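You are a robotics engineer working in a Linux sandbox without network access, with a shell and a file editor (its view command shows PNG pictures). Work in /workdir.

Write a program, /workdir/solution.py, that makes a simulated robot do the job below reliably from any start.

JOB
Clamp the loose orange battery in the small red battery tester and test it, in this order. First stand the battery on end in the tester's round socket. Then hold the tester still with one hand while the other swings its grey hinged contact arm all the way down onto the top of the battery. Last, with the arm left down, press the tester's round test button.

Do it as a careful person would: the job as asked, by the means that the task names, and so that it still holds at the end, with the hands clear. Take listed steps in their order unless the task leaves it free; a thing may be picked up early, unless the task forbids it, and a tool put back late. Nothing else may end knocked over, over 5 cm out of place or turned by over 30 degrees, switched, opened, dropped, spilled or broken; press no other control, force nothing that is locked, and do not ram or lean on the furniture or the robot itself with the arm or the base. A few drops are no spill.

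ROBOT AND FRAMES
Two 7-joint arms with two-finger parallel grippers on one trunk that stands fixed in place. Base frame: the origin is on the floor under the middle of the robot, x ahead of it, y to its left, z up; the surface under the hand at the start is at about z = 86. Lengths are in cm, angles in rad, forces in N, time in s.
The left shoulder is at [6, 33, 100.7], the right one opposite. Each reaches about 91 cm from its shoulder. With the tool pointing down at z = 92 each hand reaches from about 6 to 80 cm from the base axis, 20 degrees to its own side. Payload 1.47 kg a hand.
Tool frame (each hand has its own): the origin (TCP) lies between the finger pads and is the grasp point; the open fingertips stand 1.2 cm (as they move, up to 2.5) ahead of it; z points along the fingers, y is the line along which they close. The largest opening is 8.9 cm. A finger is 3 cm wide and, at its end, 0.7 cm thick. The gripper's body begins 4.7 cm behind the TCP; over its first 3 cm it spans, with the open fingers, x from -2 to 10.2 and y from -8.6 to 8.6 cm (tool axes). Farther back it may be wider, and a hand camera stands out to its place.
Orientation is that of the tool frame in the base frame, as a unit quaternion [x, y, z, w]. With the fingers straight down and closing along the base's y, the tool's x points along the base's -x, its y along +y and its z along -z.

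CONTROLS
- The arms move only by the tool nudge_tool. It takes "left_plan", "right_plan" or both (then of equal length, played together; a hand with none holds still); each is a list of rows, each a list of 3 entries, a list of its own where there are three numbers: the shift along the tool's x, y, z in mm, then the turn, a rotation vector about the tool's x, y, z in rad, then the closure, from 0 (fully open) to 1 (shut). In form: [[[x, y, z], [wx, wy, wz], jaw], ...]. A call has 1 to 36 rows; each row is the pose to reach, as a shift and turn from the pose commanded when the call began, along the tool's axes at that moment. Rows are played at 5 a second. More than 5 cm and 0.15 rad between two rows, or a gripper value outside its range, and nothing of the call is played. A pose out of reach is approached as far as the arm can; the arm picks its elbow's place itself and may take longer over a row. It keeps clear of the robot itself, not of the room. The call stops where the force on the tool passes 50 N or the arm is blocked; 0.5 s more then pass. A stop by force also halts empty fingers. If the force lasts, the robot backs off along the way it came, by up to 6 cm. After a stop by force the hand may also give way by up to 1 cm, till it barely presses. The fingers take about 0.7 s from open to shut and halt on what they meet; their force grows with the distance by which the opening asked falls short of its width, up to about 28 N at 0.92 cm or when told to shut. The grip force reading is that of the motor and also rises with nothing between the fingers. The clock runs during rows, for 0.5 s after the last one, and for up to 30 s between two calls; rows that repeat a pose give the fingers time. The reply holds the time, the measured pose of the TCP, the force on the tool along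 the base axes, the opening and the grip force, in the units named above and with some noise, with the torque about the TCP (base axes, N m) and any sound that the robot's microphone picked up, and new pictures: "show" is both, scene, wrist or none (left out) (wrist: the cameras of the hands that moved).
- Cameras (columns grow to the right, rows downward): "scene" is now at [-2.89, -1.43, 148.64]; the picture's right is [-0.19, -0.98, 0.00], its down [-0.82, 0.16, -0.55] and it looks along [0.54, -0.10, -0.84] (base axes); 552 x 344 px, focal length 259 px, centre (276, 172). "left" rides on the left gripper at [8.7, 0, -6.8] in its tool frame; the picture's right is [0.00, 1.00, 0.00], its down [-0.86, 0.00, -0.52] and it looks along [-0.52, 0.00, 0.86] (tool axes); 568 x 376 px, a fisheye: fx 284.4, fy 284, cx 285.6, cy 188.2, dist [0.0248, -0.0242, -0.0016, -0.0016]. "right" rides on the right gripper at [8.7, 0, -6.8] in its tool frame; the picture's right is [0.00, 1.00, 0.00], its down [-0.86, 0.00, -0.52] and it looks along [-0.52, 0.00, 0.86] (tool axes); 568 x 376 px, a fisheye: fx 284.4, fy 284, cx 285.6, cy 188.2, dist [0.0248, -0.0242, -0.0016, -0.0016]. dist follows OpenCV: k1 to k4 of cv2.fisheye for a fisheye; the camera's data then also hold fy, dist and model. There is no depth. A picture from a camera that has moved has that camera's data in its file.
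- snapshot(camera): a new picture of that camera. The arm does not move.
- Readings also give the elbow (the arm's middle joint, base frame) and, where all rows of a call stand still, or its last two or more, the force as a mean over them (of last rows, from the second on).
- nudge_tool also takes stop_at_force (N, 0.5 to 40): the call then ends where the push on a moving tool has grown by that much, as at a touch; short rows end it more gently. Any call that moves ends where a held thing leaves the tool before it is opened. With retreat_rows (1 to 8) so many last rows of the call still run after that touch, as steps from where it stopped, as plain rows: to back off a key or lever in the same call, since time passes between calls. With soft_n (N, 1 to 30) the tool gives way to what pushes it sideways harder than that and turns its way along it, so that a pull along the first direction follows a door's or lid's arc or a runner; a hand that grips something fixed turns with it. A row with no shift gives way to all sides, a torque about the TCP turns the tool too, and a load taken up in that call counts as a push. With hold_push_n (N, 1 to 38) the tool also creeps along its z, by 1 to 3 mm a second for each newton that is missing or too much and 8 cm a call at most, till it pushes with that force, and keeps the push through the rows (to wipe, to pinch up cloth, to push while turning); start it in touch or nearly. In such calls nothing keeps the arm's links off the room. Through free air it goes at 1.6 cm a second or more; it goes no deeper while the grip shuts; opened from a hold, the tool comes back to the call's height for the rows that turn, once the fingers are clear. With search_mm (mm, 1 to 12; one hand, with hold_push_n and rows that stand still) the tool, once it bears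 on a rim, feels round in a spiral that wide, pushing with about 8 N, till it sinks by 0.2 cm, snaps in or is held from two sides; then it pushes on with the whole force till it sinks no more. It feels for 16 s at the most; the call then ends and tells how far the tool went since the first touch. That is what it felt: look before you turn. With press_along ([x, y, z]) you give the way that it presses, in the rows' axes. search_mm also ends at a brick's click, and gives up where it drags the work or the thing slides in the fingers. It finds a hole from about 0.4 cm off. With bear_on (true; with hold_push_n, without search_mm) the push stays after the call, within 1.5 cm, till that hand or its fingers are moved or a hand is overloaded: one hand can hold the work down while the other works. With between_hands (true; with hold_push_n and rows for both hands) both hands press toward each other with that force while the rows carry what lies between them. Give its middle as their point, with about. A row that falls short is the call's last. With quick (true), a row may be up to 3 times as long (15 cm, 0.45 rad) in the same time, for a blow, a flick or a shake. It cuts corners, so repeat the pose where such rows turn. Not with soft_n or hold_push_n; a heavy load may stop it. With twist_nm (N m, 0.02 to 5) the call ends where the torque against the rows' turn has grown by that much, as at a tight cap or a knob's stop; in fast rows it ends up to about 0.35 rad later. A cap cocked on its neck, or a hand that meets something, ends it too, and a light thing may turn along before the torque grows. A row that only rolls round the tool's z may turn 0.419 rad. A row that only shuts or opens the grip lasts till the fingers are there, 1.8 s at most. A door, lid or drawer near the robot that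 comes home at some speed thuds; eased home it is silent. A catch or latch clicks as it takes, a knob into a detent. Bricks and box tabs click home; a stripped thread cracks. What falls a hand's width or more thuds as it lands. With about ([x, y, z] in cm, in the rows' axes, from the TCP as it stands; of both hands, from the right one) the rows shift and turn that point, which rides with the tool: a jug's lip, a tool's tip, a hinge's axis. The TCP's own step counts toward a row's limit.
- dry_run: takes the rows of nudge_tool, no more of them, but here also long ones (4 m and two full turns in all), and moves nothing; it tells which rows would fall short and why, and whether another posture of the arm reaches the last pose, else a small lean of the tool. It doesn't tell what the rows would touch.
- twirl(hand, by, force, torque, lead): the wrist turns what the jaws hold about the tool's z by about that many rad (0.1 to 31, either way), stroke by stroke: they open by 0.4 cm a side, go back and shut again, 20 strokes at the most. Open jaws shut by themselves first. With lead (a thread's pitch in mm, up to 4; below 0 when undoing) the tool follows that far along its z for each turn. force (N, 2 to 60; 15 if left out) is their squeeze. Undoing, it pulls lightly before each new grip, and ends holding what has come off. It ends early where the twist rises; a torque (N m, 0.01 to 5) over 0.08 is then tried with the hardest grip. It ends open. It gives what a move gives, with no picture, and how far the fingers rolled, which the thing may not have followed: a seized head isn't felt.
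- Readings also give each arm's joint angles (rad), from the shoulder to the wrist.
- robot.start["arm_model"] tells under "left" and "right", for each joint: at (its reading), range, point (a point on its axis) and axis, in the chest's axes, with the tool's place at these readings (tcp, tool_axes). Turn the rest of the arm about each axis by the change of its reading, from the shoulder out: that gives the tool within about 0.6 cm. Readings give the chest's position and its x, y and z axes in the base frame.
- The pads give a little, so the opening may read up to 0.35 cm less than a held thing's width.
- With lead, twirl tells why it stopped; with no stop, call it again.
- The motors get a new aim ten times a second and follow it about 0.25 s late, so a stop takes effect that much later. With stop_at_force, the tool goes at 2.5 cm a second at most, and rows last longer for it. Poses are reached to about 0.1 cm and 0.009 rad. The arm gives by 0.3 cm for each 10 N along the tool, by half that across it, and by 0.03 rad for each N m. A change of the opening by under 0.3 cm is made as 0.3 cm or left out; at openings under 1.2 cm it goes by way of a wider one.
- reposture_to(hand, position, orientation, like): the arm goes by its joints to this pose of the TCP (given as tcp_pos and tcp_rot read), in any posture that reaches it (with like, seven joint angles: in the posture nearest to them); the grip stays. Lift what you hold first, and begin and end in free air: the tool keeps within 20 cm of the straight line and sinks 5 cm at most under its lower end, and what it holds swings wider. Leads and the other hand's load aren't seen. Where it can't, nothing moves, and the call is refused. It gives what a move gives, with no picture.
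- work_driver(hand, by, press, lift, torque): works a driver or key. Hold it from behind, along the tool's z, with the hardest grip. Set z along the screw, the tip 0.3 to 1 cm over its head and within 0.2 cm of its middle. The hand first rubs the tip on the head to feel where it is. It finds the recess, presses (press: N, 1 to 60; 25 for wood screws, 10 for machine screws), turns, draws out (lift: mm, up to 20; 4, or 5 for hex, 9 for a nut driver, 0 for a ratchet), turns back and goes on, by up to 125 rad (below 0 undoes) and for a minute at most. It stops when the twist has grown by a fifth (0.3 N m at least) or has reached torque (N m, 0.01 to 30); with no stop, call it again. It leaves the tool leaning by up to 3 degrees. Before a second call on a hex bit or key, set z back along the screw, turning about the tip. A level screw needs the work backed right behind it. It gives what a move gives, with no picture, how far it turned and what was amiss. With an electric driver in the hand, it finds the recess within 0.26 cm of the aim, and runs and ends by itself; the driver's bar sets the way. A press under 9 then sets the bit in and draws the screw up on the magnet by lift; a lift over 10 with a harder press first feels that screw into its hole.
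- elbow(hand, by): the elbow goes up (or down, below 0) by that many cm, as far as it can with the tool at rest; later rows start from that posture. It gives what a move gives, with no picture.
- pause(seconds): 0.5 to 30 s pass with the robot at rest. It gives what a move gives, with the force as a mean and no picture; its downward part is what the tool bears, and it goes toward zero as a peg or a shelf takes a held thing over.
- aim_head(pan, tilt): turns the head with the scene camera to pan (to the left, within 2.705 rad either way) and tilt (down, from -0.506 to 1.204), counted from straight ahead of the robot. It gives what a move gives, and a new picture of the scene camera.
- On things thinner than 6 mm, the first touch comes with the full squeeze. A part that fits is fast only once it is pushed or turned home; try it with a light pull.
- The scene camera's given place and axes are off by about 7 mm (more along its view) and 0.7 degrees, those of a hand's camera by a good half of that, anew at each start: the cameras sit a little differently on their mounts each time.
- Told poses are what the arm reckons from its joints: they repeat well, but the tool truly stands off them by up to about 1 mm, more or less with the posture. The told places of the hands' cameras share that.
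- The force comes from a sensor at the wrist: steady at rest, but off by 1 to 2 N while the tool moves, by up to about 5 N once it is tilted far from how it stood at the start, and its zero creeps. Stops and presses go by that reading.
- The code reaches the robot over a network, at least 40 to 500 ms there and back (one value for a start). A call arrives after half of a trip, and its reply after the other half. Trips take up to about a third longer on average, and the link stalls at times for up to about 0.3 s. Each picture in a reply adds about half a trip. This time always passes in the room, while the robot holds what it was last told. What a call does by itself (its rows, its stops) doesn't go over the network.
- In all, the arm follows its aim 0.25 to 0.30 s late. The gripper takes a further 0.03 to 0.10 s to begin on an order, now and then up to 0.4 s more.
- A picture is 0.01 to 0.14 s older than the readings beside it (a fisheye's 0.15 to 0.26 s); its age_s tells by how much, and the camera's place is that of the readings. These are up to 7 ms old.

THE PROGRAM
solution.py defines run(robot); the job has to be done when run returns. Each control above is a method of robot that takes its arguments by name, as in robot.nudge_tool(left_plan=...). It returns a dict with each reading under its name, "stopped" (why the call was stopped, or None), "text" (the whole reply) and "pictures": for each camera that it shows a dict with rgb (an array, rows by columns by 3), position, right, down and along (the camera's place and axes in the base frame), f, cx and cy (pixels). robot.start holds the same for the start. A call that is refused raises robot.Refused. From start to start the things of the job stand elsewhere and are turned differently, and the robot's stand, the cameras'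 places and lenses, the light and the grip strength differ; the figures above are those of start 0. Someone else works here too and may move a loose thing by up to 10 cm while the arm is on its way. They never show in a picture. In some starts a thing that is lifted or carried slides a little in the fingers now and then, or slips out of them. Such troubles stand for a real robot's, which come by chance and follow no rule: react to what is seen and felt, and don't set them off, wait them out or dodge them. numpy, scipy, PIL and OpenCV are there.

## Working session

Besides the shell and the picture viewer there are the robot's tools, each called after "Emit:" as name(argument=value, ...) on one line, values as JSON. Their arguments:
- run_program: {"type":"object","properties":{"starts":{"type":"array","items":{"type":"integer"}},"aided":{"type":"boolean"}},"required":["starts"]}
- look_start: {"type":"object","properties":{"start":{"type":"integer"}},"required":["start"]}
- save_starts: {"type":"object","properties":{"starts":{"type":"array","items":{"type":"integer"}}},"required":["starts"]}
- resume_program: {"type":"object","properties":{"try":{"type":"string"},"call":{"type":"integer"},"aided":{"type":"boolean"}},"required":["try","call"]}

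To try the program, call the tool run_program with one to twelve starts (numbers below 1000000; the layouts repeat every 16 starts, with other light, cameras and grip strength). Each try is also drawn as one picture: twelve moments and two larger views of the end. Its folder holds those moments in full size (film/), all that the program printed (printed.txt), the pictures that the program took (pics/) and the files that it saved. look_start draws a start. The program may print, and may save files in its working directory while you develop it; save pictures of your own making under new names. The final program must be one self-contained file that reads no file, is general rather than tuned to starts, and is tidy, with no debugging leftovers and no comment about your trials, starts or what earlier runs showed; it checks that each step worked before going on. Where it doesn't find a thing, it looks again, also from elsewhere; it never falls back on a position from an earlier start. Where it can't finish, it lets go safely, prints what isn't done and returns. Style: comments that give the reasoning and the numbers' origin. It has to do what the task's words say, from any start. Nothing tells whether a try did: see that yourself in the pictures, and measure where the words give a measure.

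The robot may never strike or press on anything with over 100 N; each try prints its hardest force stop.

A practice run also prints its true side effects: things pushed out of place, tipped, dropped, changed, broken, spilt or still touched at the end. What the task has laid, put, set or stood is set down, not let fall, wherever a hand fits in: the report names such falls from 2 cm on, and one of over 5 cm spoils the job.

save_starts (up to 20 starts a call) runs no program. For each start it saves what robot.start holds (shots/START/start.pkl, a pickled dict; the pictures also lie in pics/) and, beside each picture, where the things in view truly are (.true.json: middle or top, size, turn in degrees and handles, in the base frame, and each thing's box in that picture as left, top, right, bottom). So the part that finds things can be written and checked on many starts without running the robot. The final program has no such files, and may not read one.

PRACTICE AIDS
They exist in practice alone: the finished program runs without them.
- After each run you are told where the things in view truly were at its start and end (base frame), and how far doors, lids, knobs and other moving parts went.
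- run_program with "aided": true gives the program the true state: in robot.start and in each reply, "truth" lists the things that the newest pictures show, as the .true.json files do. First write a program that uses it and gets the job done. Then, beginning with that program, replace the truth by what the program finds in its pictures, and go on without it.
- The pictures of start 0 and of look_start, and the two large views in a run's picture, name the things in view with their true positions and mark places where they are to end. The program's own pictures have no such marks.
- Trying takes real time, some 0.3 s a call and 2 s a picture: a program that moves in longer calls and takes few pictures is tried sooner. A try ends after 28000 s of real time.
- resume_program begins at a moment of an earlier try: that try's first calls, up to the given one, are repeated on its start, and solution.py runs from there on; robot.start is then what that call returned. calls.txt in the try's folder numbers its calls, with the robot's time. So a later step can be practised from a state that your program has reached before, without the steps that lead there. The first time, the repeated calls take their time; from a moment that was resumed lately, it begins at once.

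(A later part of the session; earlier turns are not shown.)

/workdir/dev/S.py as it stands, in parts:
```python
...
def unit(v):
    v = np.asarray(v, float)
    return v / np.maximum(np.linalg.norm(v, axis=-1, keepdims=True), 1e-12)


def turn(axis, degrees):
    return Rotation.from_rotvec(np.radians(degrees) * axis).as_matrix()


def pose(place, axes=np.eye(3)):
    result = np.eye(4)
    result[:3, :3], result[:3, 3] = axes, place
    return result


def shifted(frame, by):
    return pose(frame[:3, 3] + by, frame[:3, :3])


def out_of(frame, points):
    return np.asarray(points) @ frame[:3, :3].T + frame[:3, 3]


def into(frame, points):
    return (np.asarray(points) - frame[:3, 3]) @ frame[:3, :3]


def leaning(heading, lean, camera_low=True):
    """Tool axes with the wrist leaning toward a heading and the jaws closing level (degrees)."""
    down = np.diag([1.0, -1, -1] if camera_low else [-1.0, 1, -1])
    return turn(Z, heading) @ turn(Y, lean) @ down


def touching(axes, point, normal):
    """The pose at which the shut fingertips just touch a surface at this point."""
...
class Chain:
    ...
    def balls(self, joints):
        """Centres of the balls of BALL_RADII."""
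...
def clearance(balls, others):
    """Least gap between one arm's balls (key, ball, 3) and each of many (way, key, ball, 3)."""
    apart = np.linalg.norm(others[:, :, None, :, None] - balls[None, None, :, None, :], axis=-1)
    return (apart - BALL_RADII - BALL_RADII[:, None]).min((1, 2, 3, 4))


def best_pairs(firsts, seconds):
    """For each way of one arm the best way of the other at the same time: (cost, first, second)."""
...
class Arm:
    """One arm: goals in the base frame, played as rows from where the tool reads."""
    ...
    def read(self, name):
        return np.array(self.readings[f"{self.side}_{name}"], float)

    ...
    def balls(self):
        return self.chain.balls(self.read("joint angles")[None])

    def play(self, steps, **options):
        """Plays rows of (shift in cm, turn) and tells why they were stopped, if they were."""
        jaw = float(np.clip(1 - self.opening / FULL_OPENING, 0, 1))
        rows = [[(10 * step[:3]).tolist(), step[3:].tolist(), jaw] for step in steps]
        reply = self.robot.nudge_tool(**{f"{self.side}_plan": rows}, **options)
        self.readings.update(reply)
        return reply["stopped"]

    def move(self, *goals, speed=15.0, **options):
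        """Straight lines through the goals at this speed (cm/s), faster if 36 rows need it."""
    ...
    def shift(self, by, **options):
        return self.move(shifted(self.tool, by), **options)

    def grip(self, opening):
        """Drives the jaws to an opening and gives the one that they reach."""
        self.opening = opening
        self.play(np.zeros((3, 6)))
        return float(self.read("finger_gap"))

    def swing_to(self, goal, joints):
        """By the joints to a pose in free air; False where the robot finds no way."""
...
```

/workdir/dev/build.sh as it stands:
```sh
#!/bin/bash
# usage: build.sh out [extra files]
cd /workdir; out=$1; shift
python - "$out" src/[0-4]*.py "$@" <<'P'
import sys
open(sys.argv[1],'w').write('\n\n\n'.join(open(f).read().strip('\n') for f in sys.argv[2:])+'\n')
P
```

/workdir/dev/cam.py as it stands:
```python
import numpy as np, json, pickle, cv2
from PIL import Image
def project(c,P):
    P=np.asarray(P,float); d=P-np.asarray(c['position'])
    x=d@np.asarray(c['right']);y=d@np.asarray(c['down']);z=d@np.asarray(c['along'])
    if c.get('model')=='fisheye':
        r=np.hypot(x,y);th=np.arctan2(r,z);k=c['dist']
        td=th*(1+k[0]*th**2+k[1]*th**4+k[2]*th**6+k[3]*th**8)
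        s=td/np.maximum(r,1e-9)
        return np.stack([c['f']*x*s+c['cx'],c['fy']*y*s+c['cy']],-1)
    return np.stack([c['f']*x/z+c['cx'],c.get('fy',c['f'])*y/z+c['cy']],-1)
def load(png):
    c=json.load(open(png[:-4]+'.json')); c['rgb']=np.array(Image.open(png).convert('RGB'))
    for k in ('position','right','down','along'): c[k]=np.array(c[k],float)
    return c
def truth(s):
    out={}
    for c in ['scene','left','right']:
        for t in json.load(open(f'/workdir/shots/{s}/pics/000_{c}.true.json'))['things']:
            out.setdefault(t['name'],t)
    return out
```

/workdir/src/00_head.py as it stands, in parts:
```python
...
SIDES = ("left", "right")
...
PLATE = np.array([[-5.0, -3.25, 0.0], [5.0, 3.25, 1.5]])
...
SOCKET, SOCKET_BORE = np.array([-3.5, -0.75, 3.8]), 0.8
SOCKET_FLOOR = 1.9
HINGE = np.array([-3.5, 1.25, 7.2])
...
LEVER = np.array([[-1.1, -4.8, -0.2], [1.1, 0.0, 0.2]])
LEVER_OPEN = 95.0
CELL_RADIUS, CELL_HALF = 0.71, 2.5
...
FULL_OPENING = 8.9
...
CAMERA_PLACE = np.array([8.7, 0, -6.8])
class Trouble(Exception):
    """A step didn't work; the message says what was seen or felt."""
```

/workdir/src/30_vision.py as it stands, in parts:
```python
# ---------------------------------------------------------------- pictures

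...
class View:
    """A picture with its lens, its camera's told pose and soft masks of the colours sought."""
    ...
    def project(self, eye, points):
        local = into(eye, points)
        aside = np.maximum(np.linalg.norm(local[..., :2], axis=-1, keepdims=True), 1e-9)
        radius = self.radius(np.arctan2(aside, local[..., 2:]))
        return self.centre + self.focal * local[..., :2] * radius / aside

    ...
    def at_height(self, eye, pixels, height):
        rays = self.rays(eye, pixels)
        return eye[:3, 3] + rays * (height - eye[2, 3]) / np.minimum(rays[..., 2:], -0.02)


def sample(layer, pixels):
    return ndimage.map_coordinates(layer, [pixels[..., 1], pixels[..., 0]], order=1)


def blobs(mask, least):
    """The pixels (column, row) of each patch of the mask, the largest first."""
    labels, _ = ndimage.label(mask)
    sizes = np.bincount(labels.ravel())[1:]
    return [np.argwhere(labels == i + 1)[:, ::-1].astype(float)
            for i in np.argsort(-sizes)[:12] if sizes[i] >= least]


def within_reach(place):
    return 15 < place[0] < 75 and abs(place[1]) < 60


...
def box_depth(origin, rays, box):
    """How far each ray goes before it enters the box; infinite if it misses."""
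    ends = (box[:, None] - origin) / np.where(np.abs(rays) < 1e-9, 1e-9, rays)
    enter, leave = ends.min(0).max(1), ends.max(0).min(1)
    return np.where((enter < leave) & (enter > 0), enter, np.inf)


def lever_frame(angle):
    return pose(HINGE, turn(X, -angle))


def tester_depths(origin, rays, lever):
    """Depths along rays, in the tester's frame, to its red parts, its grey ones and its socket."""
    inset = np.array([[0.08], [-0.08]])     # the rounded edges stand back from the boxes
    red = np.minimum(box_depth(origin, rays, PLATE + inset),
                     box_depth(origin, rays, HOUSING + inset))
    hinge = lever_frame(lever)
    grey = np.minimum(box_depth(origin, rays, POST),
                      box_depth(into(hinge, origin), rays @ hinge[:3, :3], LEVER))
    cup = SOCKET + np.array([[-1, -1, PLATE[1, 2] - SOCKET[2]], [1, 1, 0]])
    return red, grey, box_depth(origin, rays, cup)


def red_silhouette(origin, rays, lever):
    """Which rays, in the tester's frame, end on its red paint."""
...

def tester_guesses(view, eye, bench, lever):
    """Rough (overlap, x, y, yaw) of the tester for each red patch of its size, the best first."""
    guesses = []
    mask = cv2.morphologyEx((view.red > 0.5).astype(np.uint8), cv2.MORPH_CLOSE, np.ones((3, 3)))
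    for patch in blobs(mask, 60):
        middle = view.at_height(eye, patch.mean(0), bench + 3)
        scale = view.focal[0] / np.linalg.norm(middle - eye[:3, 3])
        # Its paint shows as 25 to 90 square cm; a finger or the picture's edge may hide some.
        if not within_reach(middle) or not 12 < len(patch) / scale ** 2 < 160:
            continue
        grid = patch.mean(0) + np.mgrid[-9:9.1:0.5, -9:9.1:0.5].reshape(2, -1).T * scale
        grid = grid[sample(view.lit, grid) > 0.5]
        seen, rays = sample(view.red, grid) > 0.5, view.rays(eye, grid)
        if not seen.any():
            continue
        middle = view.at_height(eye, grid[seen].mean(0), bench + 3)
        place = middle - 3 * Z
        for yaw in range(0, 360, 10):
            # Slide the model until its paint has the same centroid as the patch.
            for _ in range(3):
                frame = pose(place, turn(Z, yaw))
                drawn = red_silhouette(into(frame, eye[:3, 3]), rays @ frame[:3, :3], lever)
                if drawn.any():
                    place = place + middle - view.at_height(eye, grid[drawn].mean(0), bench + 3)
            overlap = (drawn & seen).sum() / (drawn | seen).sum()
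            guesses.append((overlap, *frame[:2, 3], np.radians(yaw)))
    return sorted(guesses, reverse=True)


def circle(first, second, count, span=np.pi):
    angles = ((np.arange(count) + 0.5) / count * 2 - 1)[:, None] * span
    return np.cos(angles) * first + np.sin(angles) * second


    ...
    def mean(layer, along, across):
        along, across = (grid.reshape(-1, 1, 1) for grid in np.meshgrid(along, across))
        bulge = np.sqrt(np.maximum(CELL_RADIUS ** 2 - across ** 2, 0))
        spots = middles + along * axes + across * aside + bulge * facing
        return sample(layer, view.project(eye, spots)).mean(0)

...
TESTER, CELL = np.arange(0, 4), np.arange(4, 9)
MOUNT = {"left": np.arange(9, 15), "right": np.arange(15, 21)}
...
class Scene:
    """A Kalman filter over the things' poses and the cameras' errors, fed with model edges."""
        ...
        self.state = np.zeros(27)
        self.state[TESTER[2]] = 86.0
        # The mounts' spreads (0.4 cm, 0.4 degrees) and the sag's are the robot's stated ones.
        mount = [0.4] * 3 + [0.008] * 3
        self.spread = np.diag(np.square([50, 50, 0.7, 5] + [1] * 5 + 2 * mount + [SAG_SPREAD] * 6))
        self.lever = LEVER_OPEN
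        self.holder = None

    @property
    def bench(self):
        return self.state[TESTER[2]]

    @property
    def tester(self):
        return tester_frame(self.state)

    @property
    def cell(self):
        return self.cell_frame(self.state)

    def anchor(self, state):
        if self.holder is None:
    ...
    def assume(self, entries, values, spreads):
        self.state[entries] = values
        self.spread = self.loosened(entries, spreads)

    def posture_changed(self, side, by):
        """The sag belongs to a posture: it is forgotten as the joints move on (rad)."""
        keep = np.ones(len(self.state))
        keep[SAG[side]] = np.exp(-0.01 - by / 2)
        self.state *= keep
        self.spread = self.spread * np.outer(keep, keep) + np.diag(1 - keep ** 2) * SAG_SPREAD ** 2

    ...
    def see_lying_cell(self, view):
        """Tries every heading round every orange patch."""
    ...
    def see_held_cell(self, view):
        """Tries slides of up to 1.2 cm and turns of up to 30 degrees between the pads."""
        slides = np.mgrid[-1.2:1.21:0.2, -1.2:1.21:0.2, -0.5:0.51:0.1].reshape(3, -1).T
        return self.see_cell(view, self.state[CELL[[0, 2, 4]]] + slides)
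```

```bash
cd /workdir; python - <<'E'
s=open('src/00_head.py').read()
a=s.index('PLATE ='); b=s.index('SOCKET_FLOOR')
s=s[:a]+'''PLATE = np.array([[-4.97, -3.22, 0.1], [4.97, 3.22, 1.58]])
HOUSING = np.array([[-1.9, 1.27, 1.2], [4.97, 3.22, 8.49]])
POST = np.array([[-4.6, 0.95, 1.6], [-2.4, 1.55, 7.2]])
CUP = np.array([[-4.5, -1.75, 1.6], [-2.5, 0.25, 3.8]])
EDGE_RADIUS = 0.33
DIAL, DIAL_RADIUS = np.array([1.5, 1.19, 5.19]), 2.5
BUTTON, BUTTON_RADIUS = np.array([2.0, -1.45, 1.92]), 1.1
SOCKET, SOCKET_BORE = np.array([-3.5, -0.75, 3.8]), 0.8
'''+s[b:]
open('src/00_head.py','w').write(s)
s=open('src/30_vision.py').read()
s=s.replace("""    cup = SOCKET + np.array([[-1, -1, PLATE[1, 2] - SOCKET[2]], [1, 1, 0]])
    return red, grey, box_depth(origin, rays, cup)""","    return red, grey, box_depth(origin, rays, CUP)")
open('src/30_vision.py','w').write(s)
E
cat > src/45_plans.py <<'E'
# ---------------------------------------------------------------- poses for each step

def raised(tool, bench):
    """The pose above this one from which the arm may swing about.

    The raised contact arm is 12 cm tall, the battery hangs 5 under the TCP, a swing may sink 5.
    """
    return shifted(tool, max(bench + 23 - tool[2, 3], 0) * Z)


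def backed(tool, by):
    return shifted(tool, -by * tool[:3, 2])


def box_points(box):
    ticks = [np.linspace(low, high, int((high - low) / 0.8) + 2) for low, high in box.T]
    return np.stack(np.meshgrid(*ticks), -1).reshape(-1, 3)


def room_beside_tester(scene, tool, opening):
    """The least gap between the hand and the tester as the hand comes straight down to a pose."""
    jaw = opening / 2
    # One half of the hand (it is the same either way along y), as boxes in tool axes.
    boxes = np.array([[[-1.6, jaw, -1.5], [1.6, jaw + 0.7, 2.5]],       # pad
                      [[-0.9, jaw, -2.0], [0.9, jaw + 1.4, 1.8]],       # its backing
                      [[-1.5, jaw, -5.0], [1.5, jaw + 2.0, -1.3]],      # knuckle
                      [[-0.9, jaw, -9.0], [0.9, jaw + 5.0, -2.8]],      # linkage
                      [[-3.5, 0, -25.0], [3.5, 5.4, -4.7]],             # body
                      [[-6.0, 0, -12.5], [-3.0, 2.0, -8.3]],            # plug
                      [[3.0, 0, -13.0], [11.2, 1.5, -6.3]]])            # camera
    points = np.concatenate([box_points(box) for box in (PLATE, HOUSING, POST, CUP)]
                            + [out_of(lever_frame(scene.lever), box_points(LEVER))])
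    points = out_of(scene.tester, points)
    local = into(tool, np.concatenate([points - lift * Z for lift in (0, 2, 5)]))[:, None]
    local[..., 1] = np.abs(local[..., 1])
    return np.linalg.norm(local - np.clip(local, boxes[:, 0], boxes[:, 1]), axis=-1).min()


def view_options(target, bench, headings, elevations, distances):
    """Poses that aim a hand's camera at the target, 12 degrees off centre, clear of the fingers.

    The three lists hold (value, cost) pairs; the heading is that from the target to the camera.
    """
    options = []
    for choice in itertools.product(headings, elevations, distances):
        (heading, elevation, distance), costs = zip(*choice)
        axes = leaning(heading, 59 + 12 - elevation)    # upright, the camera looks 59 degrees down
        eye = target + distance * turn(Z, heading) @ turn(Y, -elevation) @ X
        tool = pose(eye - axes @ CAMERA_PLACE, axes)
        options.append(([raised(tool, bench), tool], sum(costs)))
    return options


def about(middle, half_range, step):
    """Headings round a preferred one, with costs that reach 2 at the ends."""
    return [(middle + off, 2 * (off / half_range) ** 2)
            for off in range(-half_range, half_range + 1, step)]


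def pinch_options(scene, lean):
    """The grip from the plus end's side on the lying battery, if the tester leaves room for it.

    Leaning so, the hand stands the battery up by leaning the rest of 90 degrees the other way.
    The pads' lower corners take it 1.15 cm under its top, clear of the socket that it goes into.
    """
    axes = leaning(np.degrees(scene.state[CELL[3]]), lean, camera_low=False)
    spot = out_of(scene.cell, [CELL_HALF - 1.15, 0, -CELL_RADIUS])
    tool = touching(axes, spot, Z)
    room = room_beside_tester(scene, tool, 2 * CELL_RADIUS + 0.8)
    return [([raised(tool, scene.bench), tool], 4 * max(1 - room, 0))] if room > 0.3 else []


def over_socket(scene, tool, cell, height):
    """The pose that stands the battery, held as in these poses, upright this high over the rim."""
    axis = np.cross(cell[:3, 0], Z)
    righting = turn(unit(axis), np.degrees(np.arctan2(np.linalg.norm(axis), cell[2, 0])))
    from_foot = tool[:3, 3] - out_of(cell, -CELL_HALF * X)
    return pose(out_of(scene.tester, SOCKET + height * Z) + righting @ from_foot,
                righting @ tool[:3, :3])


def socket_options(scene, tool):
    """The hand over the socket; it leans out to the front, since the post stands right behind."""
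    upright = over_socket(scene, tool, scene.cell, 0)
    rim = pose(out_of(scene.tester, SOCKET))
    options = []
    for heading, cost in about(scene.yaw - 95, 20, 10):
        swing = turn(Z, heading - heading_of(-upright[:3, 2]))
        goal = rim @ pose(0, swing) @ np.linalg.inv(rim) @ upright
        options.append(([raised(goal, scene.bench), goal], cost / 2))
    return options


def hold_options(scene):
    """Grips on the meter housing's upper corner, at the end away from the contact arm."""
    corner = np.array([HOUSING[1, 0] - 1.6, HOUSING[:, 1].mean(), HOUSING[1, 2] - 1.2])
    options = []
    for lean, camera_low in itertools.product((20, 30, 40, 50), (True, False)):
        axes = leaning(0, lean, camera_low)
        tool = scene.tester @ pose(corner - axes @ Z, axes)
        options.append(([raised(backed(tool, 5), scene.bench), tool], ((lean - 35) / 25) ** 2))
    return options


def behind_lever(scene, axes, angle, gap=0.0):
    """The shut fingertips on the contact arm's back at this angle, 0.9 cm short of its end."""
    lever = scene.tester @ lever_frame(angle)
    return touching(axes, out_of(lever, [0, LEVER[0, 1] + 0.9, LEVER[1, 2] + gap]), lever[:3, 2])


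def swing_options(scene):
    """The pushing hand leans away from the holding one and trails behind the contact arm."""
    options = []
    for lean, trail, camera_low in itertools.product((15, 25, 35, 45), (10, 20, 30), (True, False)):
        axes = scene.tester[:3, :3] @ turn(X, -trail) @ leaning(180, lean, camera_low)
        begin, end = behind_lever(scene, axes, LEVER_OPEN, 1.2), behind_lever(scene, axes, 0)
        options.append(([raised(begin, scene.bench), begin, end],
                        ((lean - 20) / 30) ** 2 + ((trail - 20) / 30) ** 2))
    return options


def on_button(scene, axes):
    return touching(axes, out_of(scene.tester, BUTTON), Z)


def button_options(scene):
    """The fingertips' edge lies along the housing; a lean of 25 degrees keeps the hand off it."""
    options = []
    for (heading, cost), camera_low in itertools.product(about(scene.yaw + 5, 15, 15),
                                                         (True, False)):
        tool = on_button(scene, turn(Z, heading) @ turn(X, 25) @ leaning(0, 0, camera_low))
        options.append(([raised(backed(tool, 9), scene.bench), tool], cost / 2))
    return options
E
cat >> src/10_geom.py <<'E'


def heading_of(direction):
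    return np.degrees(np.arctan2(direction[1], direction[0]))
E
python - <<'E'
s=open('/workdir/src/30_vision.py').read()
s=s.replace('''    @property
    def tester(self):''','''    @property
    def yaw(self):
        return np.degrees(self.state[TESTER[3]])

    @property
    def tester(self):''')
open('/workdir/src/30_vision.py','w').write(s)
E
cat > src/50_job.py <<'E'
# ---------------------------------------------------------------- the job

class Job:
    def __init__(self, robot):
        self.robot = robot
        self.readings = dict(robot.start)
        self.arms = {side: Arm(robot, side, self.readings) for side in SIDES}
        self.scene = Scene()
        self.joints_seen = {side: arm.read("joint angles") for side, arm in self.arms.items()}

    # ---- getting about

    def other(self, side):
        return self.arms[SIDES[1 - SIDES.index(side)]]

    def ways(self, arm, options):
        return arm.chain.ways(options, self.scene.bench) if options else []

    def easiest(self, options, arms=None):
        ways = [way for arm in arms or self.arms.values() for way in self.ways(arm, options)[:1]]
        return min(ways, key=lambda way: way.cost, default=None)

    def rise(self, arm):
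        goal = raised(arm.tool, self.scene.bench)
        if goal[2, 3] > arm.tool[2, 3] + 1:
            arm.move(goal)

    def park(self, arm):
        """Takes the hand up and out in front of its shoulder, turned as suits it best."""
        self.rise(arm)
        place = [33, arm.chain.points[0, 1], self.scene.bench + 32]
        ways = self.ways(arm, [([pose(place, leaning(heading, 0))], 0)
                               for heading in range(0, 360, 45)])
        ways.sort(key=lambda way: way.cost + np.abs(way.joints - arm.read("joint angles")).sum())
        return any(arm.swing_to(way.poses[0], way.joints[0]) for way in ways[:4])

    def approach(self, way, paired=False):
        """Brings an arm to a way's first pose; the other makes room unless they work as a pair."""
        arm, other = self.arms[way.side], self.other(way.side)
        if not paired and clearance(way.balls, other.balls[None])[0] < 8:
            self.park(other)
        self.rise(arm)
        for hindrance in (None, arm) if paired else (None, other, arm):
            if hindrance:
                self.park(hindrance)
            if arm.swing_to(way.poses[0], way.joints[0]):
                return arm
        raise Trouble(f"the {arm.side} arm finds no way to its work")

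    # ---- looking

    def look(self, camera):
        for side, arm in self.arms.items():
            joints = arm.read("joint angles")
            self.scene.posture_changed(side, np.linalg.norm(joints - self.joints_seen[side]))
            self.joints_seen[side] = joints
        return View(camera, self.robot.snapshot(camera=camera)["pictures"][camera])

    def look_from(self, way, paired=False):
        arm = self.approach(way, paired)
        arm.opening = FULL_OPENING
        arm.move(way.poses[-1])
        return self.look(arm.side)

    def find_tester(self):
        views = [View(side, self.robot.start["pictures"][side]) for side in SIDES]
        if not any([self.scene.see_tester(view) for view in views]):
            raise Trouble("no tester")
        if not any([self.scene.see_lying_cell(view) for view in views]):
            raise Trouble("no battery")

    def survey(self):
        """Each hand sees the tester from high and from low, which shows its camera's error."""
        scene = self.scene
        for arm in self.arms.values():
            for heading, elevation in ((-50, 80), (-130, 35)):
                way = self.easiest(view_options(
                    out_of(scene.tester, 4 * Z), scene.bench, about(scene.yaw + heading, 60, 20),
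                    [(elevation, 0)], [(25, 0)]), [arm])
                if way:
                    view = self.look_from(way)
                    scene.see_tester(view)
                    scene.see_lying_cell(view)

    def release_cell(self):
        self.scene.holder = None
        self.scene.assume(CELL, [0, 0, CELL_RADIUS, 0, 0], [50, 50, 0.02, 3, 0.003])

    # ---- first step: the battery into the socket

    def plan_carry(self):
        """The ways to pick the battery up, to stand it in the socket and to watch that."""
        scene, plans = self.scene, []
        for arm, lean in itertools.product(self.arms.values(), (55, 45)):
            picks = self.ways(arm, pinch_options(scene, lean))
            places = self.ways(arm, socket_options(scene, picks[0].poses[-1])) if picks else []
            if places:
                plans.append((picks[0].cost + places[0].cost + (55 - lean) / 10, picks[0], places))
        for _, pick, places in sorted(plans, key=lambda plan: plan[0]):
            # The carrier's own camera can't judge distance, so the other looks across it.
            sides = about(scene.yaw - 170, 30, 15) + [(scene.yaw - 15, 1), (scene.yaw - 30, 1)]
            watches = self.ways(self.other(pick.side), view_options(
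                out_of(scene.tester, SOCKET + Z), scene.bench, sides, [(25, 0), (35, 0.5)],
                [(22, 0), (26, 1), (31, 3)]))
            pairs = best_pairs(places[:12], watches)
            if pairs:
                return pick, *min(pairs, key=lambda pair: pair[0])[1:]
        return None

    def lower_to_bench(self, arm, goal):
        """Feels for the bench round the height of this pose, and rests a millimetre over it."""
        arm.move(shifted(goal, 0.8 * Z), speed=6)
        stopped = arm.move(shifted(goal, -0.8 * Z), speed=0.8, stop_at_force=3)
        if not stopped or arm.tool[2, 3] > goal[2, 3] + 0.5:
            raise Trouble("the fingers didn't meet the bench where it was seen")
        arm.shift(0.1 * Z)

    def pick_up(self, way):
        scene, arm = self.scene, self.approach(way)
        grasp = np.linalg.inv(scene.cell) @ way.poses[-1]
        room = room_beside_tester(scene, way.poses[-1], 2 * CELL_RADIUS)
        arm.opening = 2 * CELL_RADIUS + 2 * np.clip(room - 0.6, 0.4, 1.1)
        for height in (9, 2.5):
            arm.move(shifted(scene.cell @ grasp, height * Z))
            view = self.look(arm.side)
            scene.see_tester(view)
            if not scene.see_lying_cell(view):
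                raise Trouble("the battery is no longer where it lay")
        self.lower_to_bench(arm, scene.cell @ grasp)
        if abs(arm.grip(0) - 2 * CELL_RADIUS) > 0.4:
            raise Trouble("the fingers didn't close on the battery")
        held = np.linalg.inv(arm.tool) @ scene.cell
        scene.holder = arm
        scene.assume(CELL, [held[0, 3], 0, held[2, 3], 0, np.arctan2(held[2, 0], held[0, 0])],
                     [0.15, 0.03, 0.15, 0.015, 0.02])
        arm.shift(3 * Z, speed=5)

    def measure_held(self, arm):
        scene = self.scene
        if arm.read("finger_gap") < CELL_RADIUS:
            raise Trouble("the battery slipped out of the fingers")
        seen = []
        for side in (self.other(arm.side).side, arm.side):
            view = self.look(side)
            seen.append((scene.see_tester(view), scene.see_held_cell(view)))
        return np.any(seen, axis=0).all()

    def foot(self):
        """The held battery's lower end, from the middle of the socket's rim."""
        return out_of(self.scene.cell, -CELL_HALF * X) - out_of(self.scene.tester, SOCKET)

    def insert(self, arm):
        scene = self.scene

        def aim(height):
            return over_socket(scene, arm.tool, scene.cell, height)

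        arm.move(aim(2.5))
        self.measure_held(arm)
        for offset in [0 * X, 0 * X, *0.1 * circle(X, Y, 5)]:
            arm.move(aim(1.2), aim(0.7), speed=2.5)
            self.measure_held(arm)
            arm.move(shifted(aim(0.45), offset), speed=1)
            arm.move(shifted(aim(0.2), offset), speed=1)
            print('foot', self.foot())
            arm.shift(-2.7 * Z, speed=0.8, stop_at_force=4)
            print('foot', self.foot())
            if self.foot()[2] < SOCKET_FLOOR - SOCKET[2] + 0.3:
                break
        else:
            raise Trouble("the battery doesn't go into the socket")
        self.measure_held(arm)
        print('foot', self.foot())
        arm.grip(2 * CELL_RADIUS + 0.8)
        self.release_cell()
        arm.move(backed(arm.tool, 5), speed=5)

    def stand_battery(self):
        pick, place, watch = self.plan_carry()
        self.pick_up(pick)
        arm = self.approach(place)
        self.scene.see_tester(self.look_from(watch, paired=True))
        self.insert(arm)

    # ---- second step

    def clamp(self):
        scene, pairs = self.scene, []
        for arm in self.arms.values():
            pairs += best_pairs(self.ways(arm, hold_options(scene)),
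                                self.ways(self.other(arm.side), swing_options(scene)))
        _, hold, swing = min(pairs, key=lambda pair: pair[0])
        grasp = np.linalg.inv(scene.tester) @ hold.poses[-1]
        holder = self.approach(hold)
        holder.opening = 4.2
        holder.move(backed(scene.tester @ grasp, 5))
        scene.see_tester(self.look(holder.side))
        holder.move(scene.tester @ grasp, speed=5)
        holder.grip(0)
        scene.see_tester(self.look(holder.side))
        pusher = self.approach(swing, paired=True)
        axes = swing.poses[-1][:3, :3]
        pusher.opening = 0
        pusher.move(behind_lever(scene, axes, LEVER_OPEN, 1.2), speed=8)
        scene.see_tester(self.look(pusher.side))
        pusher.move(*[behind_lever(scene, axes, a) for a in range(95, 10, -10)], speed=2, stop_at_force=30)
        for force in (3, 6, 12, 20):
            pusher.shift(-2 * Z, speed=0.8, stop_at_force=force)
            print('over', (pusher.tool - behind_lever(scene, axes, 0))[:3, 3])
            self.look(pusher.side)
        pusher.shift(3 * Z)
        self.look(pusher.side)
        scene.lever = 0
        self.rise(pusher)
        self.look(pusher.side)
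        holder.grip(4.2)
        holder.move(backed(holder.tool, 5), speed=5)

    def press(self):
        scene = self.scene
        way = self.easiest(button_options(scene))
        arm = self.approach(way)
        axes = way.poses[-1][:3, :3]
        arm.opening = 0
        arm.move(backed(on_button(scene, axes), 9))
        scene.see_tester(self.look(arm.side))
        arm.move(shifted(on_button(scene, axes), 0.8 * Z), speed=6)
        arm.shift(-2 * Z, speed=0.8, stop_at_force=8)
        print('over', (arm.tool - on_button(scene, axes))[:3, 3])
        arm.play(np.zeros((5, 6)), hold_push_n=8, press_along=(-Z @ axes).tolist())
        self.look(arm.side)
        arm.shift(0.8 * Z)
        self.look(arm.side)
        arm.move(backed(on_button(scene, axes), 9))
        self.look(arm.side)
        self.park(arm)


def run(robot):
    job = Job(robot)
    job.release_cell()
    job.find_tester()
    job.survey()
    job.stand_battery()
    job.clamp()
    job.press()
E
cat > dev/trace.py <<'E'
# ---- development tracing only
np.set_printoptions(precision=2, suppress=True, linewidth=220)
_run = run
class _Spy:
    def __init__(self, robot): self._r = robot; self.start = robot.start; self.Refused = robot.Refused; self.n = 0; self.last = None
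    def __getattr__(self, name):
        f = getattr(self._r, name)
        def call(**k):
            self.n += 1
            try: r = f(**k)
            except self.Refused as e:
                print(f'#{self.n}', name, k.get('hand'), 'REFUSED', e); raise
            h = k.get('hand') or ('left' if 'left_plan' in k else 'right')
            if 'clock' in r:
                extra = [l[:90] for l in r['text'].split('\n') if not l.startswith(('left_', 'right_', 'chest', 'head ', 'clock', 'stopped')) and 'joints allow' not in l]
                o = {a: b for a, b in k.items() if a in ('stop_at_force', 'hold_push_n')}
                print(f'#{self.n}', r['clock'], name[:5], h[0], np.array(r[h + '_tcp_pos']), 'F', r[h + '_contact_force'], 'g', r[h + '_finger_gap'], o or '', ('STOP ' + r['stopped'][:60]) if r['stopped'] else '', extra or '',
                      ('dq %.2f' % np.abs(np.array(r[h + '_joint angles']) - k['like']).max()) if 'like' in k else '')
            if name == 'snapshot' and 'truth' in r:
                D = {}
                for t in r['truth']:
                    if t['name'].startswith(('battery tester', 'rech')) and not (t['name'].startswith('rech') and t['centre'][1] < -22): D.setdefault(t['name'], t)
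                s = ' '.join(f"{n[-3:]}:{t['now'] if 'now' in t else (t['centre'], t['yaw'], t['tilt'])}" for n, t in D.items())
                if s != self.last: print('   TRUTH', s)
                self.last = s
            return r
        return call
def _wrap():
    st, sc = Scene.see_tester, Scene.see_cell
    fit0, ab0 = Scene.fit, Scene.absorb
    cs0 = cell_scores
    log = []
    def fit(self, *a):
        f = fit0(self, *a); log.append('%.2f/%d' % (f.share, f.count)); return f
    def absorb(self, *a):
        m = ab0(self, *a); log.append('MOVED' if m else ''); return m
    def cs(*a):
        s = cs0(*a); log.append('score %.2f' % s.max()); return s
    def see_tester(self, view):
        log.clear(); ok = st(self, view)
        print('   tester', view.camera[0], bool(ok), *log, self.state[:3], '%.1f' % self.yaw, self.state[MOUNT[view.camera][:3]] if view.camera in MOUNT else ''); return ok
    def see_cell(self, view, *a):
        log.clear(); ok = sc(self, view, *a)
        print('   cell', view.camera[0], bool(ok), *log, self.cell[:3, 3], self.cell[:3, 0], self.state[CELL] if self.holder else ''); return ok
    Scene.fit, Scene.absorb, Scene.see_tester, Scene.see_cell = fit, absorb, see_tester, see_cell
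    globals()['cell_scores'] = cs
_wrap()
def run(robot):
    import sys, io, contextlib, traceback
    with open('trace.txt', 'w') as f:
        try:
            with contextlib.redirect_stdout(f): _run(_Spy(robot))
        except Exception:
            f.write(traceback.format_exc()); print('CRASH', traceback.format_exc()[-300:])
    print(open('trace.txt').read().strip().split('\n')[-1][:150])
E
dev/build.sh solution.py src/50_job.py dev/trace.py; cp solution.py dev/S.py; cd dev; cat > t2.py <<'E'
from cam import *
import S,time,sys
class R:
    Refused=Exception
for s in range(16):
    R.start=pickle.load(open(f'/workdir/shots/{s}/start.pkl','rb')); t=truth(s); t0=time.time()
    print('==',s,t['battery tester']['centre'],t['battery tester']['yaw'],t['rechargeable battery']['centre'])
    j=S.Job(R); j.release_cell(); j.find_tester(); t1=time.time(); p=j.plan_carry()
    print(p and [(w.side,round(w.cost,1)) for w in p],p and S.room_beside_tester(j.scene,p[0].poses[-1],2.2).round(2),round(t1-t0,1),round(time.time()-t1,1))
E
python t2.py | sed 's/np.float64//g'
```

```text
== 0 [39.0, -7.1, 90.2] -167.0 [37.5, 7.0, 86.7]
   tester l True 0.96/164  [38.95 -7.1  85.52] -167.9 [ 0.    0.08 -0.13]
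   tester r True 0.89/140  [38.94 -7.18 85.81] -167.5 [ 0.06 -0.16  0.28]
   cell l True score 0.84 0.98/59  [37.61  6.84 86.5 ] [-1.    0.01  0.  ] 
   cell r True score 0.88 0.98/59  [37.63  6.84 86.49] [-1.  0.  0.] 
[('right', (0.8)), ('right', (0.5)), ('left', (2.8))] 6.27 0.4 0.2
== 1 [46.9, -2.9, 90.2] -166.0 [37.5, 12.0, 86.7]
   tester l True 0.92/159  [46.87 -2.73 86.12] -165.0 [ 0.   -0.02  0.03]
   tester r True 0.78/119 0.78/119 0.78/119 0.78/119 0.78/119 0.79/120  [46.93 -2.63 85.82] -165.0 [-0.04  0.12 -0.32]
   cell l True score 0.84 0.97/58  [37.31 12.33 86.51] [-1.    0.01  0.  ] 
   cell r True score 0.80 0.97/58  [37.34 12.43 86.41] [-1.   -0.02  0.  ] 
[('right', (0.8)), ('right', (0.7)), ('left', (6.0))] 11.11 0.8 0.2
== 2 [41.7, -5.9, 90.2] -141.0 [37.5, 2.0, 86.7]
   tester l True 0.92/172  [41.71 -6.36 86.26] -140.9 [ 0.   -0.05  0.07]
   tester r True 0.97/144  [41.64 -5.87 86.22] -140.8 [-0.31  0.04  0.03]
   cell l True score 0.64 0.92/55  [37.46  2.09 86.92] [-1.    0.01  0.  ] 
   cell r True score 0.87 0.98/59  [37.49  2.09 86.9 ] [-1.   -0.02  0.  ] 
[('right', (0.9)), ('right', (0.5)), ('left', (1.6))] 3.92 0.4 0.2
== 3 [45.6, 0.5, 90.2] -78.0 [37.5, 2.0, 86.7]
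   tester l False 0.43/55 0.35/33 0.43/55 0.37/47 0.34/33 [ 0.  0. 86.] 0.0 [0. 0. 0.]
   tester r False 0.39/45 0.39/45 0.23/28 0.21/25 0.29/43 [ 0.  0. 86.] 0.0 [0. 0. 0.]Traceback (most recent call last):
  File "/workdir/dev/t2.py", line 8, in <module>
    j=S.Job(R); j.release_cell(); j.find_tester(); t1=time.time(); p=j.plan_carry()
                                  ~~~~~~~~~~~~~^^
  File "/workdir/dev/S.py", line 926, in find_tester
    raise Trouble("no tester")
S.Trouble: no tester
```

```bash
cd /workdir; python - <<'E'
s=open('src/30_vision.py').read()
a=s.index('def tester_guesses'); b=s.index('def circle')
s=s[:a]+'''def match_tester(view, eye, frame, lever):
    """Slides the tester's paint, drawn at this pose, over the picture's red: (overlap, pose)."""
    middle = out_of(frame, 4 * Z)
    # Cells of 0.5 cm: 8 cm each way hold the drawing, 4 more are for sliding it.
    cell = 0.5 * view.focal[0] / np.linalg.norm(middle - eye[:3, 3])
    grid = view.project(eye, middle) + cell * np.mgrid[-24:25, -24:25].transpose(1, 2, 0)
    rays = view.rays(eye, grid[8:-8, 8:-8].reshape(-1, 2)) @ frame[:3, :3]
    drawn = red_silhouette(into(frame, eye[:3, 3]), rays, lever).reshape(33, 33)
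    border = ndimage.binary_dilation(drawn, iterations=3) & ~drawn
    both, shown, spilt = (
        cv2.matchTemplate(np.float32(sample(layer, grid)), np.float32(shape), cv2.TM_CCORR)
        for layer, shape in ((view.red, drawn), (view.lit, drawn), (view.red, border)))
    # What black fingers hide doesn't count against a match, up to a third of it.
    overlap = both / (np.maximum(shown, 0.67 * drawn.sum()) + spilt + 1)
    i, j = np.unravel_index(np.argmax(overlap), overlap.shape)
    return overlap[i, j], shifted(frame, view.at_height(eye, grid[16 + i, 16 + j], middle[2]) - middle)


def tester_guesses(view, eye, bench, lever):
    """Rough (overlap, x, y, yaw) of the tester round each solid red patch, the best first."""
    guesses = []
    for patch in blobs(ndimage.binary_opening(view.red > 0.5, iterations=3), 40)[:6]:
        middle = view.at_height(eye, patch.mean(0), bench + 3)
        if within_reach(middle):
            matches = [match_tester(view, eye, pose(middle - 3 * Z, turn(Z, yaw)), lever)
                       for yaw in range(0, 360, 10)]
            # Perspective changes with the place, so the best are drawn again where they landed.
            for _, frame in sorted(matches, key=lambda match: -match[0])[:6]:
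                overlap, frame = match_tester(view, eye, frame, lever)
                if overlap > 0.5:
                    guesses.append((overlap, *frame[:2, 3], np.radians(heading_of(frame[:, 0]))))
    return sorted(guesses, reverse=True)


'''+s[b:]
open('src/30_vision.py','w').write(s)
E
dev/build.sh solution.py src/50_job.py dev/trace.py; cp solution.py dev/S.py; cd dev; python t2.py | sed 's/np.float64//g' | tail -n +19 | grep -v 'cell . True score 0.[789]' | cut -c1-100
```

```text
== 3 [45.6, 0.5, 90.2] -78.0 [37.5, 2.0, 86.7]
   tester l True 0.96/137  [45.31  0.48 85.99] -77.7 [-0. -0. -0.]
   tester r True 0.95/164  [45.41  0.56 85.81] -77.7 [-0.03  0.05 -0.19]
[('right', (0.9)), ('right', (0.5)), ('left', (1.9))] 3.68 0.6 0.2
== 4 [50.0, -6.5, 90.2] -15.0 [42.5, 7.0, 86.7]
   tester l True 0.98/126  [50.18 -7.27 85.17] -14.9 [ 0.    0.14 -0.23]
   tester r True 0.78/129 0.78/129 0.78/129 0.30/18 0.30/18 0.30/18  [50.08 -7.12 85.36] -14.9 [-0.0
[('right', (0.9)), ('right', (0.7)), ('left', (1.6))] 7.75 1.1 0.2
== 5 [35.4, -10.0, 90.2] 112.0 [37.5, 7.0, 86.7]
   tester l True 0.97/145  [ 35.22 -10.12  86.05] 112.6 [ 0.   -0.01  0.01]
   tester r True 0.79/104 0.79/104 0.46/33 0.42/30 0.33/26 0.79/104  [ 34.95 -10.16  85.94] 112.2 [ 
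[('right', (0.8)), ('right', (0.4)), ('left', (2.6))] 6.56 0.9 0.2
== 6 [52.5, -4.1, 90.2] 41.0 [42.5, 12.0, 86.7]
   tester l True 0.99/79  [52.63 -3.9  85.76] 40.5 [ 0.    0.04 -0.07]
   tester r True 1.00/145  [52.44 -4.17 85.96] 41.3 [0.23 0.02 0.2 ]
[('right', (0.8)), ('right', (0.6)), ('left', (2.8))] 13.81 0.6 0.2
== 7 [34.6, -4.5, 90.2] 176.0 [37.5, 7.0, 86.7]
   tester l True 0.91/157  [34.43 -4.39 86.28] 175.9 [ 0.   -0.05  0.08]
   tester r True 0.93/99  [34.19 -4.31 86.01] 175.7 [-0.05  0.32 -0.19]
[('right', (0.8)), ('right', (0.6)), ('left', (2.9))] 2.77 0.6 0.2
== 8 [38.0, -2.4, 90.2] -137.0 [42.5, 12.0, 86.7]
   tester l True 0.93/172  [37.86 -2.49 85.81] -137.2 [ 0.    0.03 -0.05]
   tester r True 0.96/139  [37.78 -2.16 85.95] -136.8 [-0.22 -0.04  0.19]
[('right', (0.8)), ('right', (0.5)), ('left', (1.3))] 3.8 0.6 0.3
== 9 [40.4, -1.4, 90.2] 83.0 [37.5, 7.0, 86.7]
   tester l True 0.79/101 0.79/101 0.43/56 0.79/101 0.43/56  [40.06 -1.84 86.44] 82.8 [ 0.   -0.08  
   tester r True 0.84/130  [39.88 -1.76 86.1 ] 82.5 [-0.05  0.24 -0.24]
[('right', (1.3)), ('right', (0.5)), ('left', (2.3))] 0.89 0.7 0.2
== 10 [37.0, 1.1, 90.2] -32.0 [37.5, 12.0, 86.7]
   tester l True 0.95/153  [36.75  1.07 86.52] -31.1 [-0.   -0.09  0.14]
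   tester r True 0.85/146  [36.82  1.01 85.92] -31.6 [ 0.05  0.26 -0.66]
[('right', (0.8)), ('right', (1.3)), ('left', (2.4))] 1.37 0.6 0.2
== 11 [45.1, -8.6, 90.2] 138.0 [42.5, 7.0, 86.7]
   tester l True 0.98/138  [45.05 -8.8  85.84] 137.5 [ 0.    0.02 -0.05]
   tester r True 0.97/87  [44.84 -8.87 85.85] 137.4 [0.04 0.11 0.09]
[('left', (1.1)), ('left', (0.6)), ('right', (2.6))] 7.44 0.6 0.2
== 12 [40.8, -3.6, 90.2] -149.0 [37.5, 12.0, 86.7]
   tester l True 0.94/167  [41.24 -3.44 85.56] -149.5 [ 0.    0.07 -0.12]
   tester r True 0.86/132  [40.66 -3.24 85.98] -149.8 [-0.14  0.06  0.59]
[('right', (0.8)), ('right', (0.5)), ('left', (2.2))] 9.56 0.6 0.2
== 13 [36.9, -12.7, 90.2] 2.0 [37.5, 2.0, 86.7]
   tester l True 0.99/81  [ 37.01 -13.2   85.7 ] 2.4 [ 0.    0.05 -0.08]
   tester r True 0.80/134  [ 37.05 -12.95  85.56] 2.1 [-0.18  0.01 -0.12]
[('right', (0.9)), ('right', (0.7)), ('left', (3.4))] 5.67 0.6 0.2
== 14 [31.8, -0.2, 90.2] -38.0 [37.5, 12.0, 86.7]
   tester l True 0.92/144  [32.25 -0.11 85.65] -38.5 [-0.    0.06 -0.1 ]
   tester r True 1.00/143  [31.73  0.02 85.59] -38.2 [-0.09  0.37  0.17]
[('right', (0.8)), ('right', (1.7)), ('left', (2.8))] 1.7 0.6 0.2
== 15 [36.6, -3.7, 90.2] -11.0 [37.5, 12.0, 86.7]
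   tester l True 0.96/109  [36.62 -4.05 86.01] -10.1 [ 0. -0.  0.]
   tester r True 0.81/148  [36.89 -3.73 85.78] -10.7 [-0.21 -0.05 -0.28]
[('right', (0.8)), ('right', (1.0)), ('left', (3.0))] 5.78 0.6 0.2
```

Emit:
run_program(starts=[1], aided=true)

```text
start 1: the program ran to its end; ended at 110 s after 79 calls; force stops 0; side effects: cell is still touched; picture: runs/005_start1/film.png
truly, at the start (base frame, cm): rechargeable battery middle [37.5, 12.0, 86.7], turned -90.0 degrees; tester slot top [50.1, -1.2, 87.9], turned -166.0 degrees; battery tester middle [46.9, -2.9, 90.2], turned -166.0 degrees; battery tester contact arm middle [50.6, -3.4, 95.6], turned to 95.0 degrees (shut 0.0, open 95.0); battery tester test button middle [44.6, -1.9, 87.7], slid to -0.0 (shut 0.0, open 0.2); rechargeable battery middle [34.5, -25.0, 86.7], turned -90.0 degrees; rolled socks middle [53.5, -37.0, 88.3]; checked tea towel middle [62.7, 24.8, 86.1], its own corners [[50.5, 37.3, 86.1], [50.0, 13.5, 86.1], [74.1, 12.8, 86.1], [74.6, 36.7, 86.1]], 100% lying open; rolled socks middle [62.5, -37.0, 88.6]; middle bench drawer middle [42.2, -8.3, 72.2], slid to 0.0 (shut 0.0, open 32.8)
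truly, at the end (base frame, cm): rechargeable battery middle [50.7, -2.1, 92.3], turned -53.0 degrees; tester slot top [50.2, -0.9, 88.7], turned -164.0 degrees; battery tester middle [47.2, -3.0, 90.8], turned -164.0 degrees; battery tester contact arm middle [51.3, -4.5, 95.7], turned to 95.0 degrees (shut 0.0, open 95.0); battery tester test button middle [44.7, -1.7, 88.6], slid to -0.0 (shut 0.0, open 0.2); checked tea towel middle [62.7, 24.8, 86.1], its own corners [[50.5, 37.3, 86.1], [50.0, 13.5, 86.1], [74.1, 12.8, 86.1], [74.6, 36.7, 86.1]], 100% lying open; middle bench drawer middle [42.2, -8.3, 72.2], slid to 0.0 (shut 0.0, open 32.8); battery charger power switch middle [77.5, -11.5, 88.4], slid to 0.0 (shut 0.0, open 1.2); rechargeable battery middle [34.5, -25.0, 86.7], turned -90.0 degrees; wind-up lantern middle [89.0, 10.0, 98.3], turned -90.0 degrees; wind-up lantern crank middle [89.0, 3.5, 89.5], turned to -0.0 degrees (shut 0.0, open 360.0); battery charger fast switch middle [77.5, -22.5, 88.4], slid to 0.0 (shut 0.0, open 1.2); battery charger middle [81.0, -17.0, 89.7], turned -90.0 degrees; rolled socks middle [53.5, -37.0, 88.3]; rolled socks middle [62.5, -37.0, 88.6]; battery charger contact arm middle [86.2, -17.0, 95.4], turned to 95.0 degrees (shut 0.0, open 95.0)
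truly, parts that move: battery tester contact arm turns from 0 (shut) to 95 (open) degrees: 95 at the start, 92.3 to 95 on the way, 95 at the end; battery tester test button slides from 0 (shut) to 2 (open) mm: -0 at the start, -0 to -0 on the way, -0 at the end; middle bench drawer slides from 0 (shut) to 328 (open) mm: 0 at the start, 0 to 0 on the way, 0 at the end; battery charger power switch slides from 0 (shut) to 12 (open) mm: 0 at the start, 0 to 0 on the way, 0 at the end; battery charger fast switch slides from 0 (shut) to 12 (open) mm: 0 at the start, 0 to 0 on the way, 0 at the end; battery charger contact arm turns from 0 (shut) to 95 (open) degrees: 95 at the start, 95 to 95 on the way, 95 at the end; wind-up lantern power switch slides from 0 (shut) to 12 (open) mm: -0 at the start, -0 to -0 on the way, -0 at the end; wind-up lantern crank turns from 0 (shut) to 360 (open) degrees: -0 at the start, -0 to -0 on the way, -0 at the end
CRASH   job.stand_battery()
    ~~~~~~~~~~~~~~~~~^^
  File "solution.py", line 1046, in stand_battery
    self.insert(arm)
    ~~~~~~~~~~~^^^^^
  File "solution.py", line 1034, in insert
    raise Trouble("the battery doesn't go into the socket")
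<run_path>.Trouble: the battery doesn't go into the socket

<run_path>.Trouble: the battery doesn't go into the socket
```

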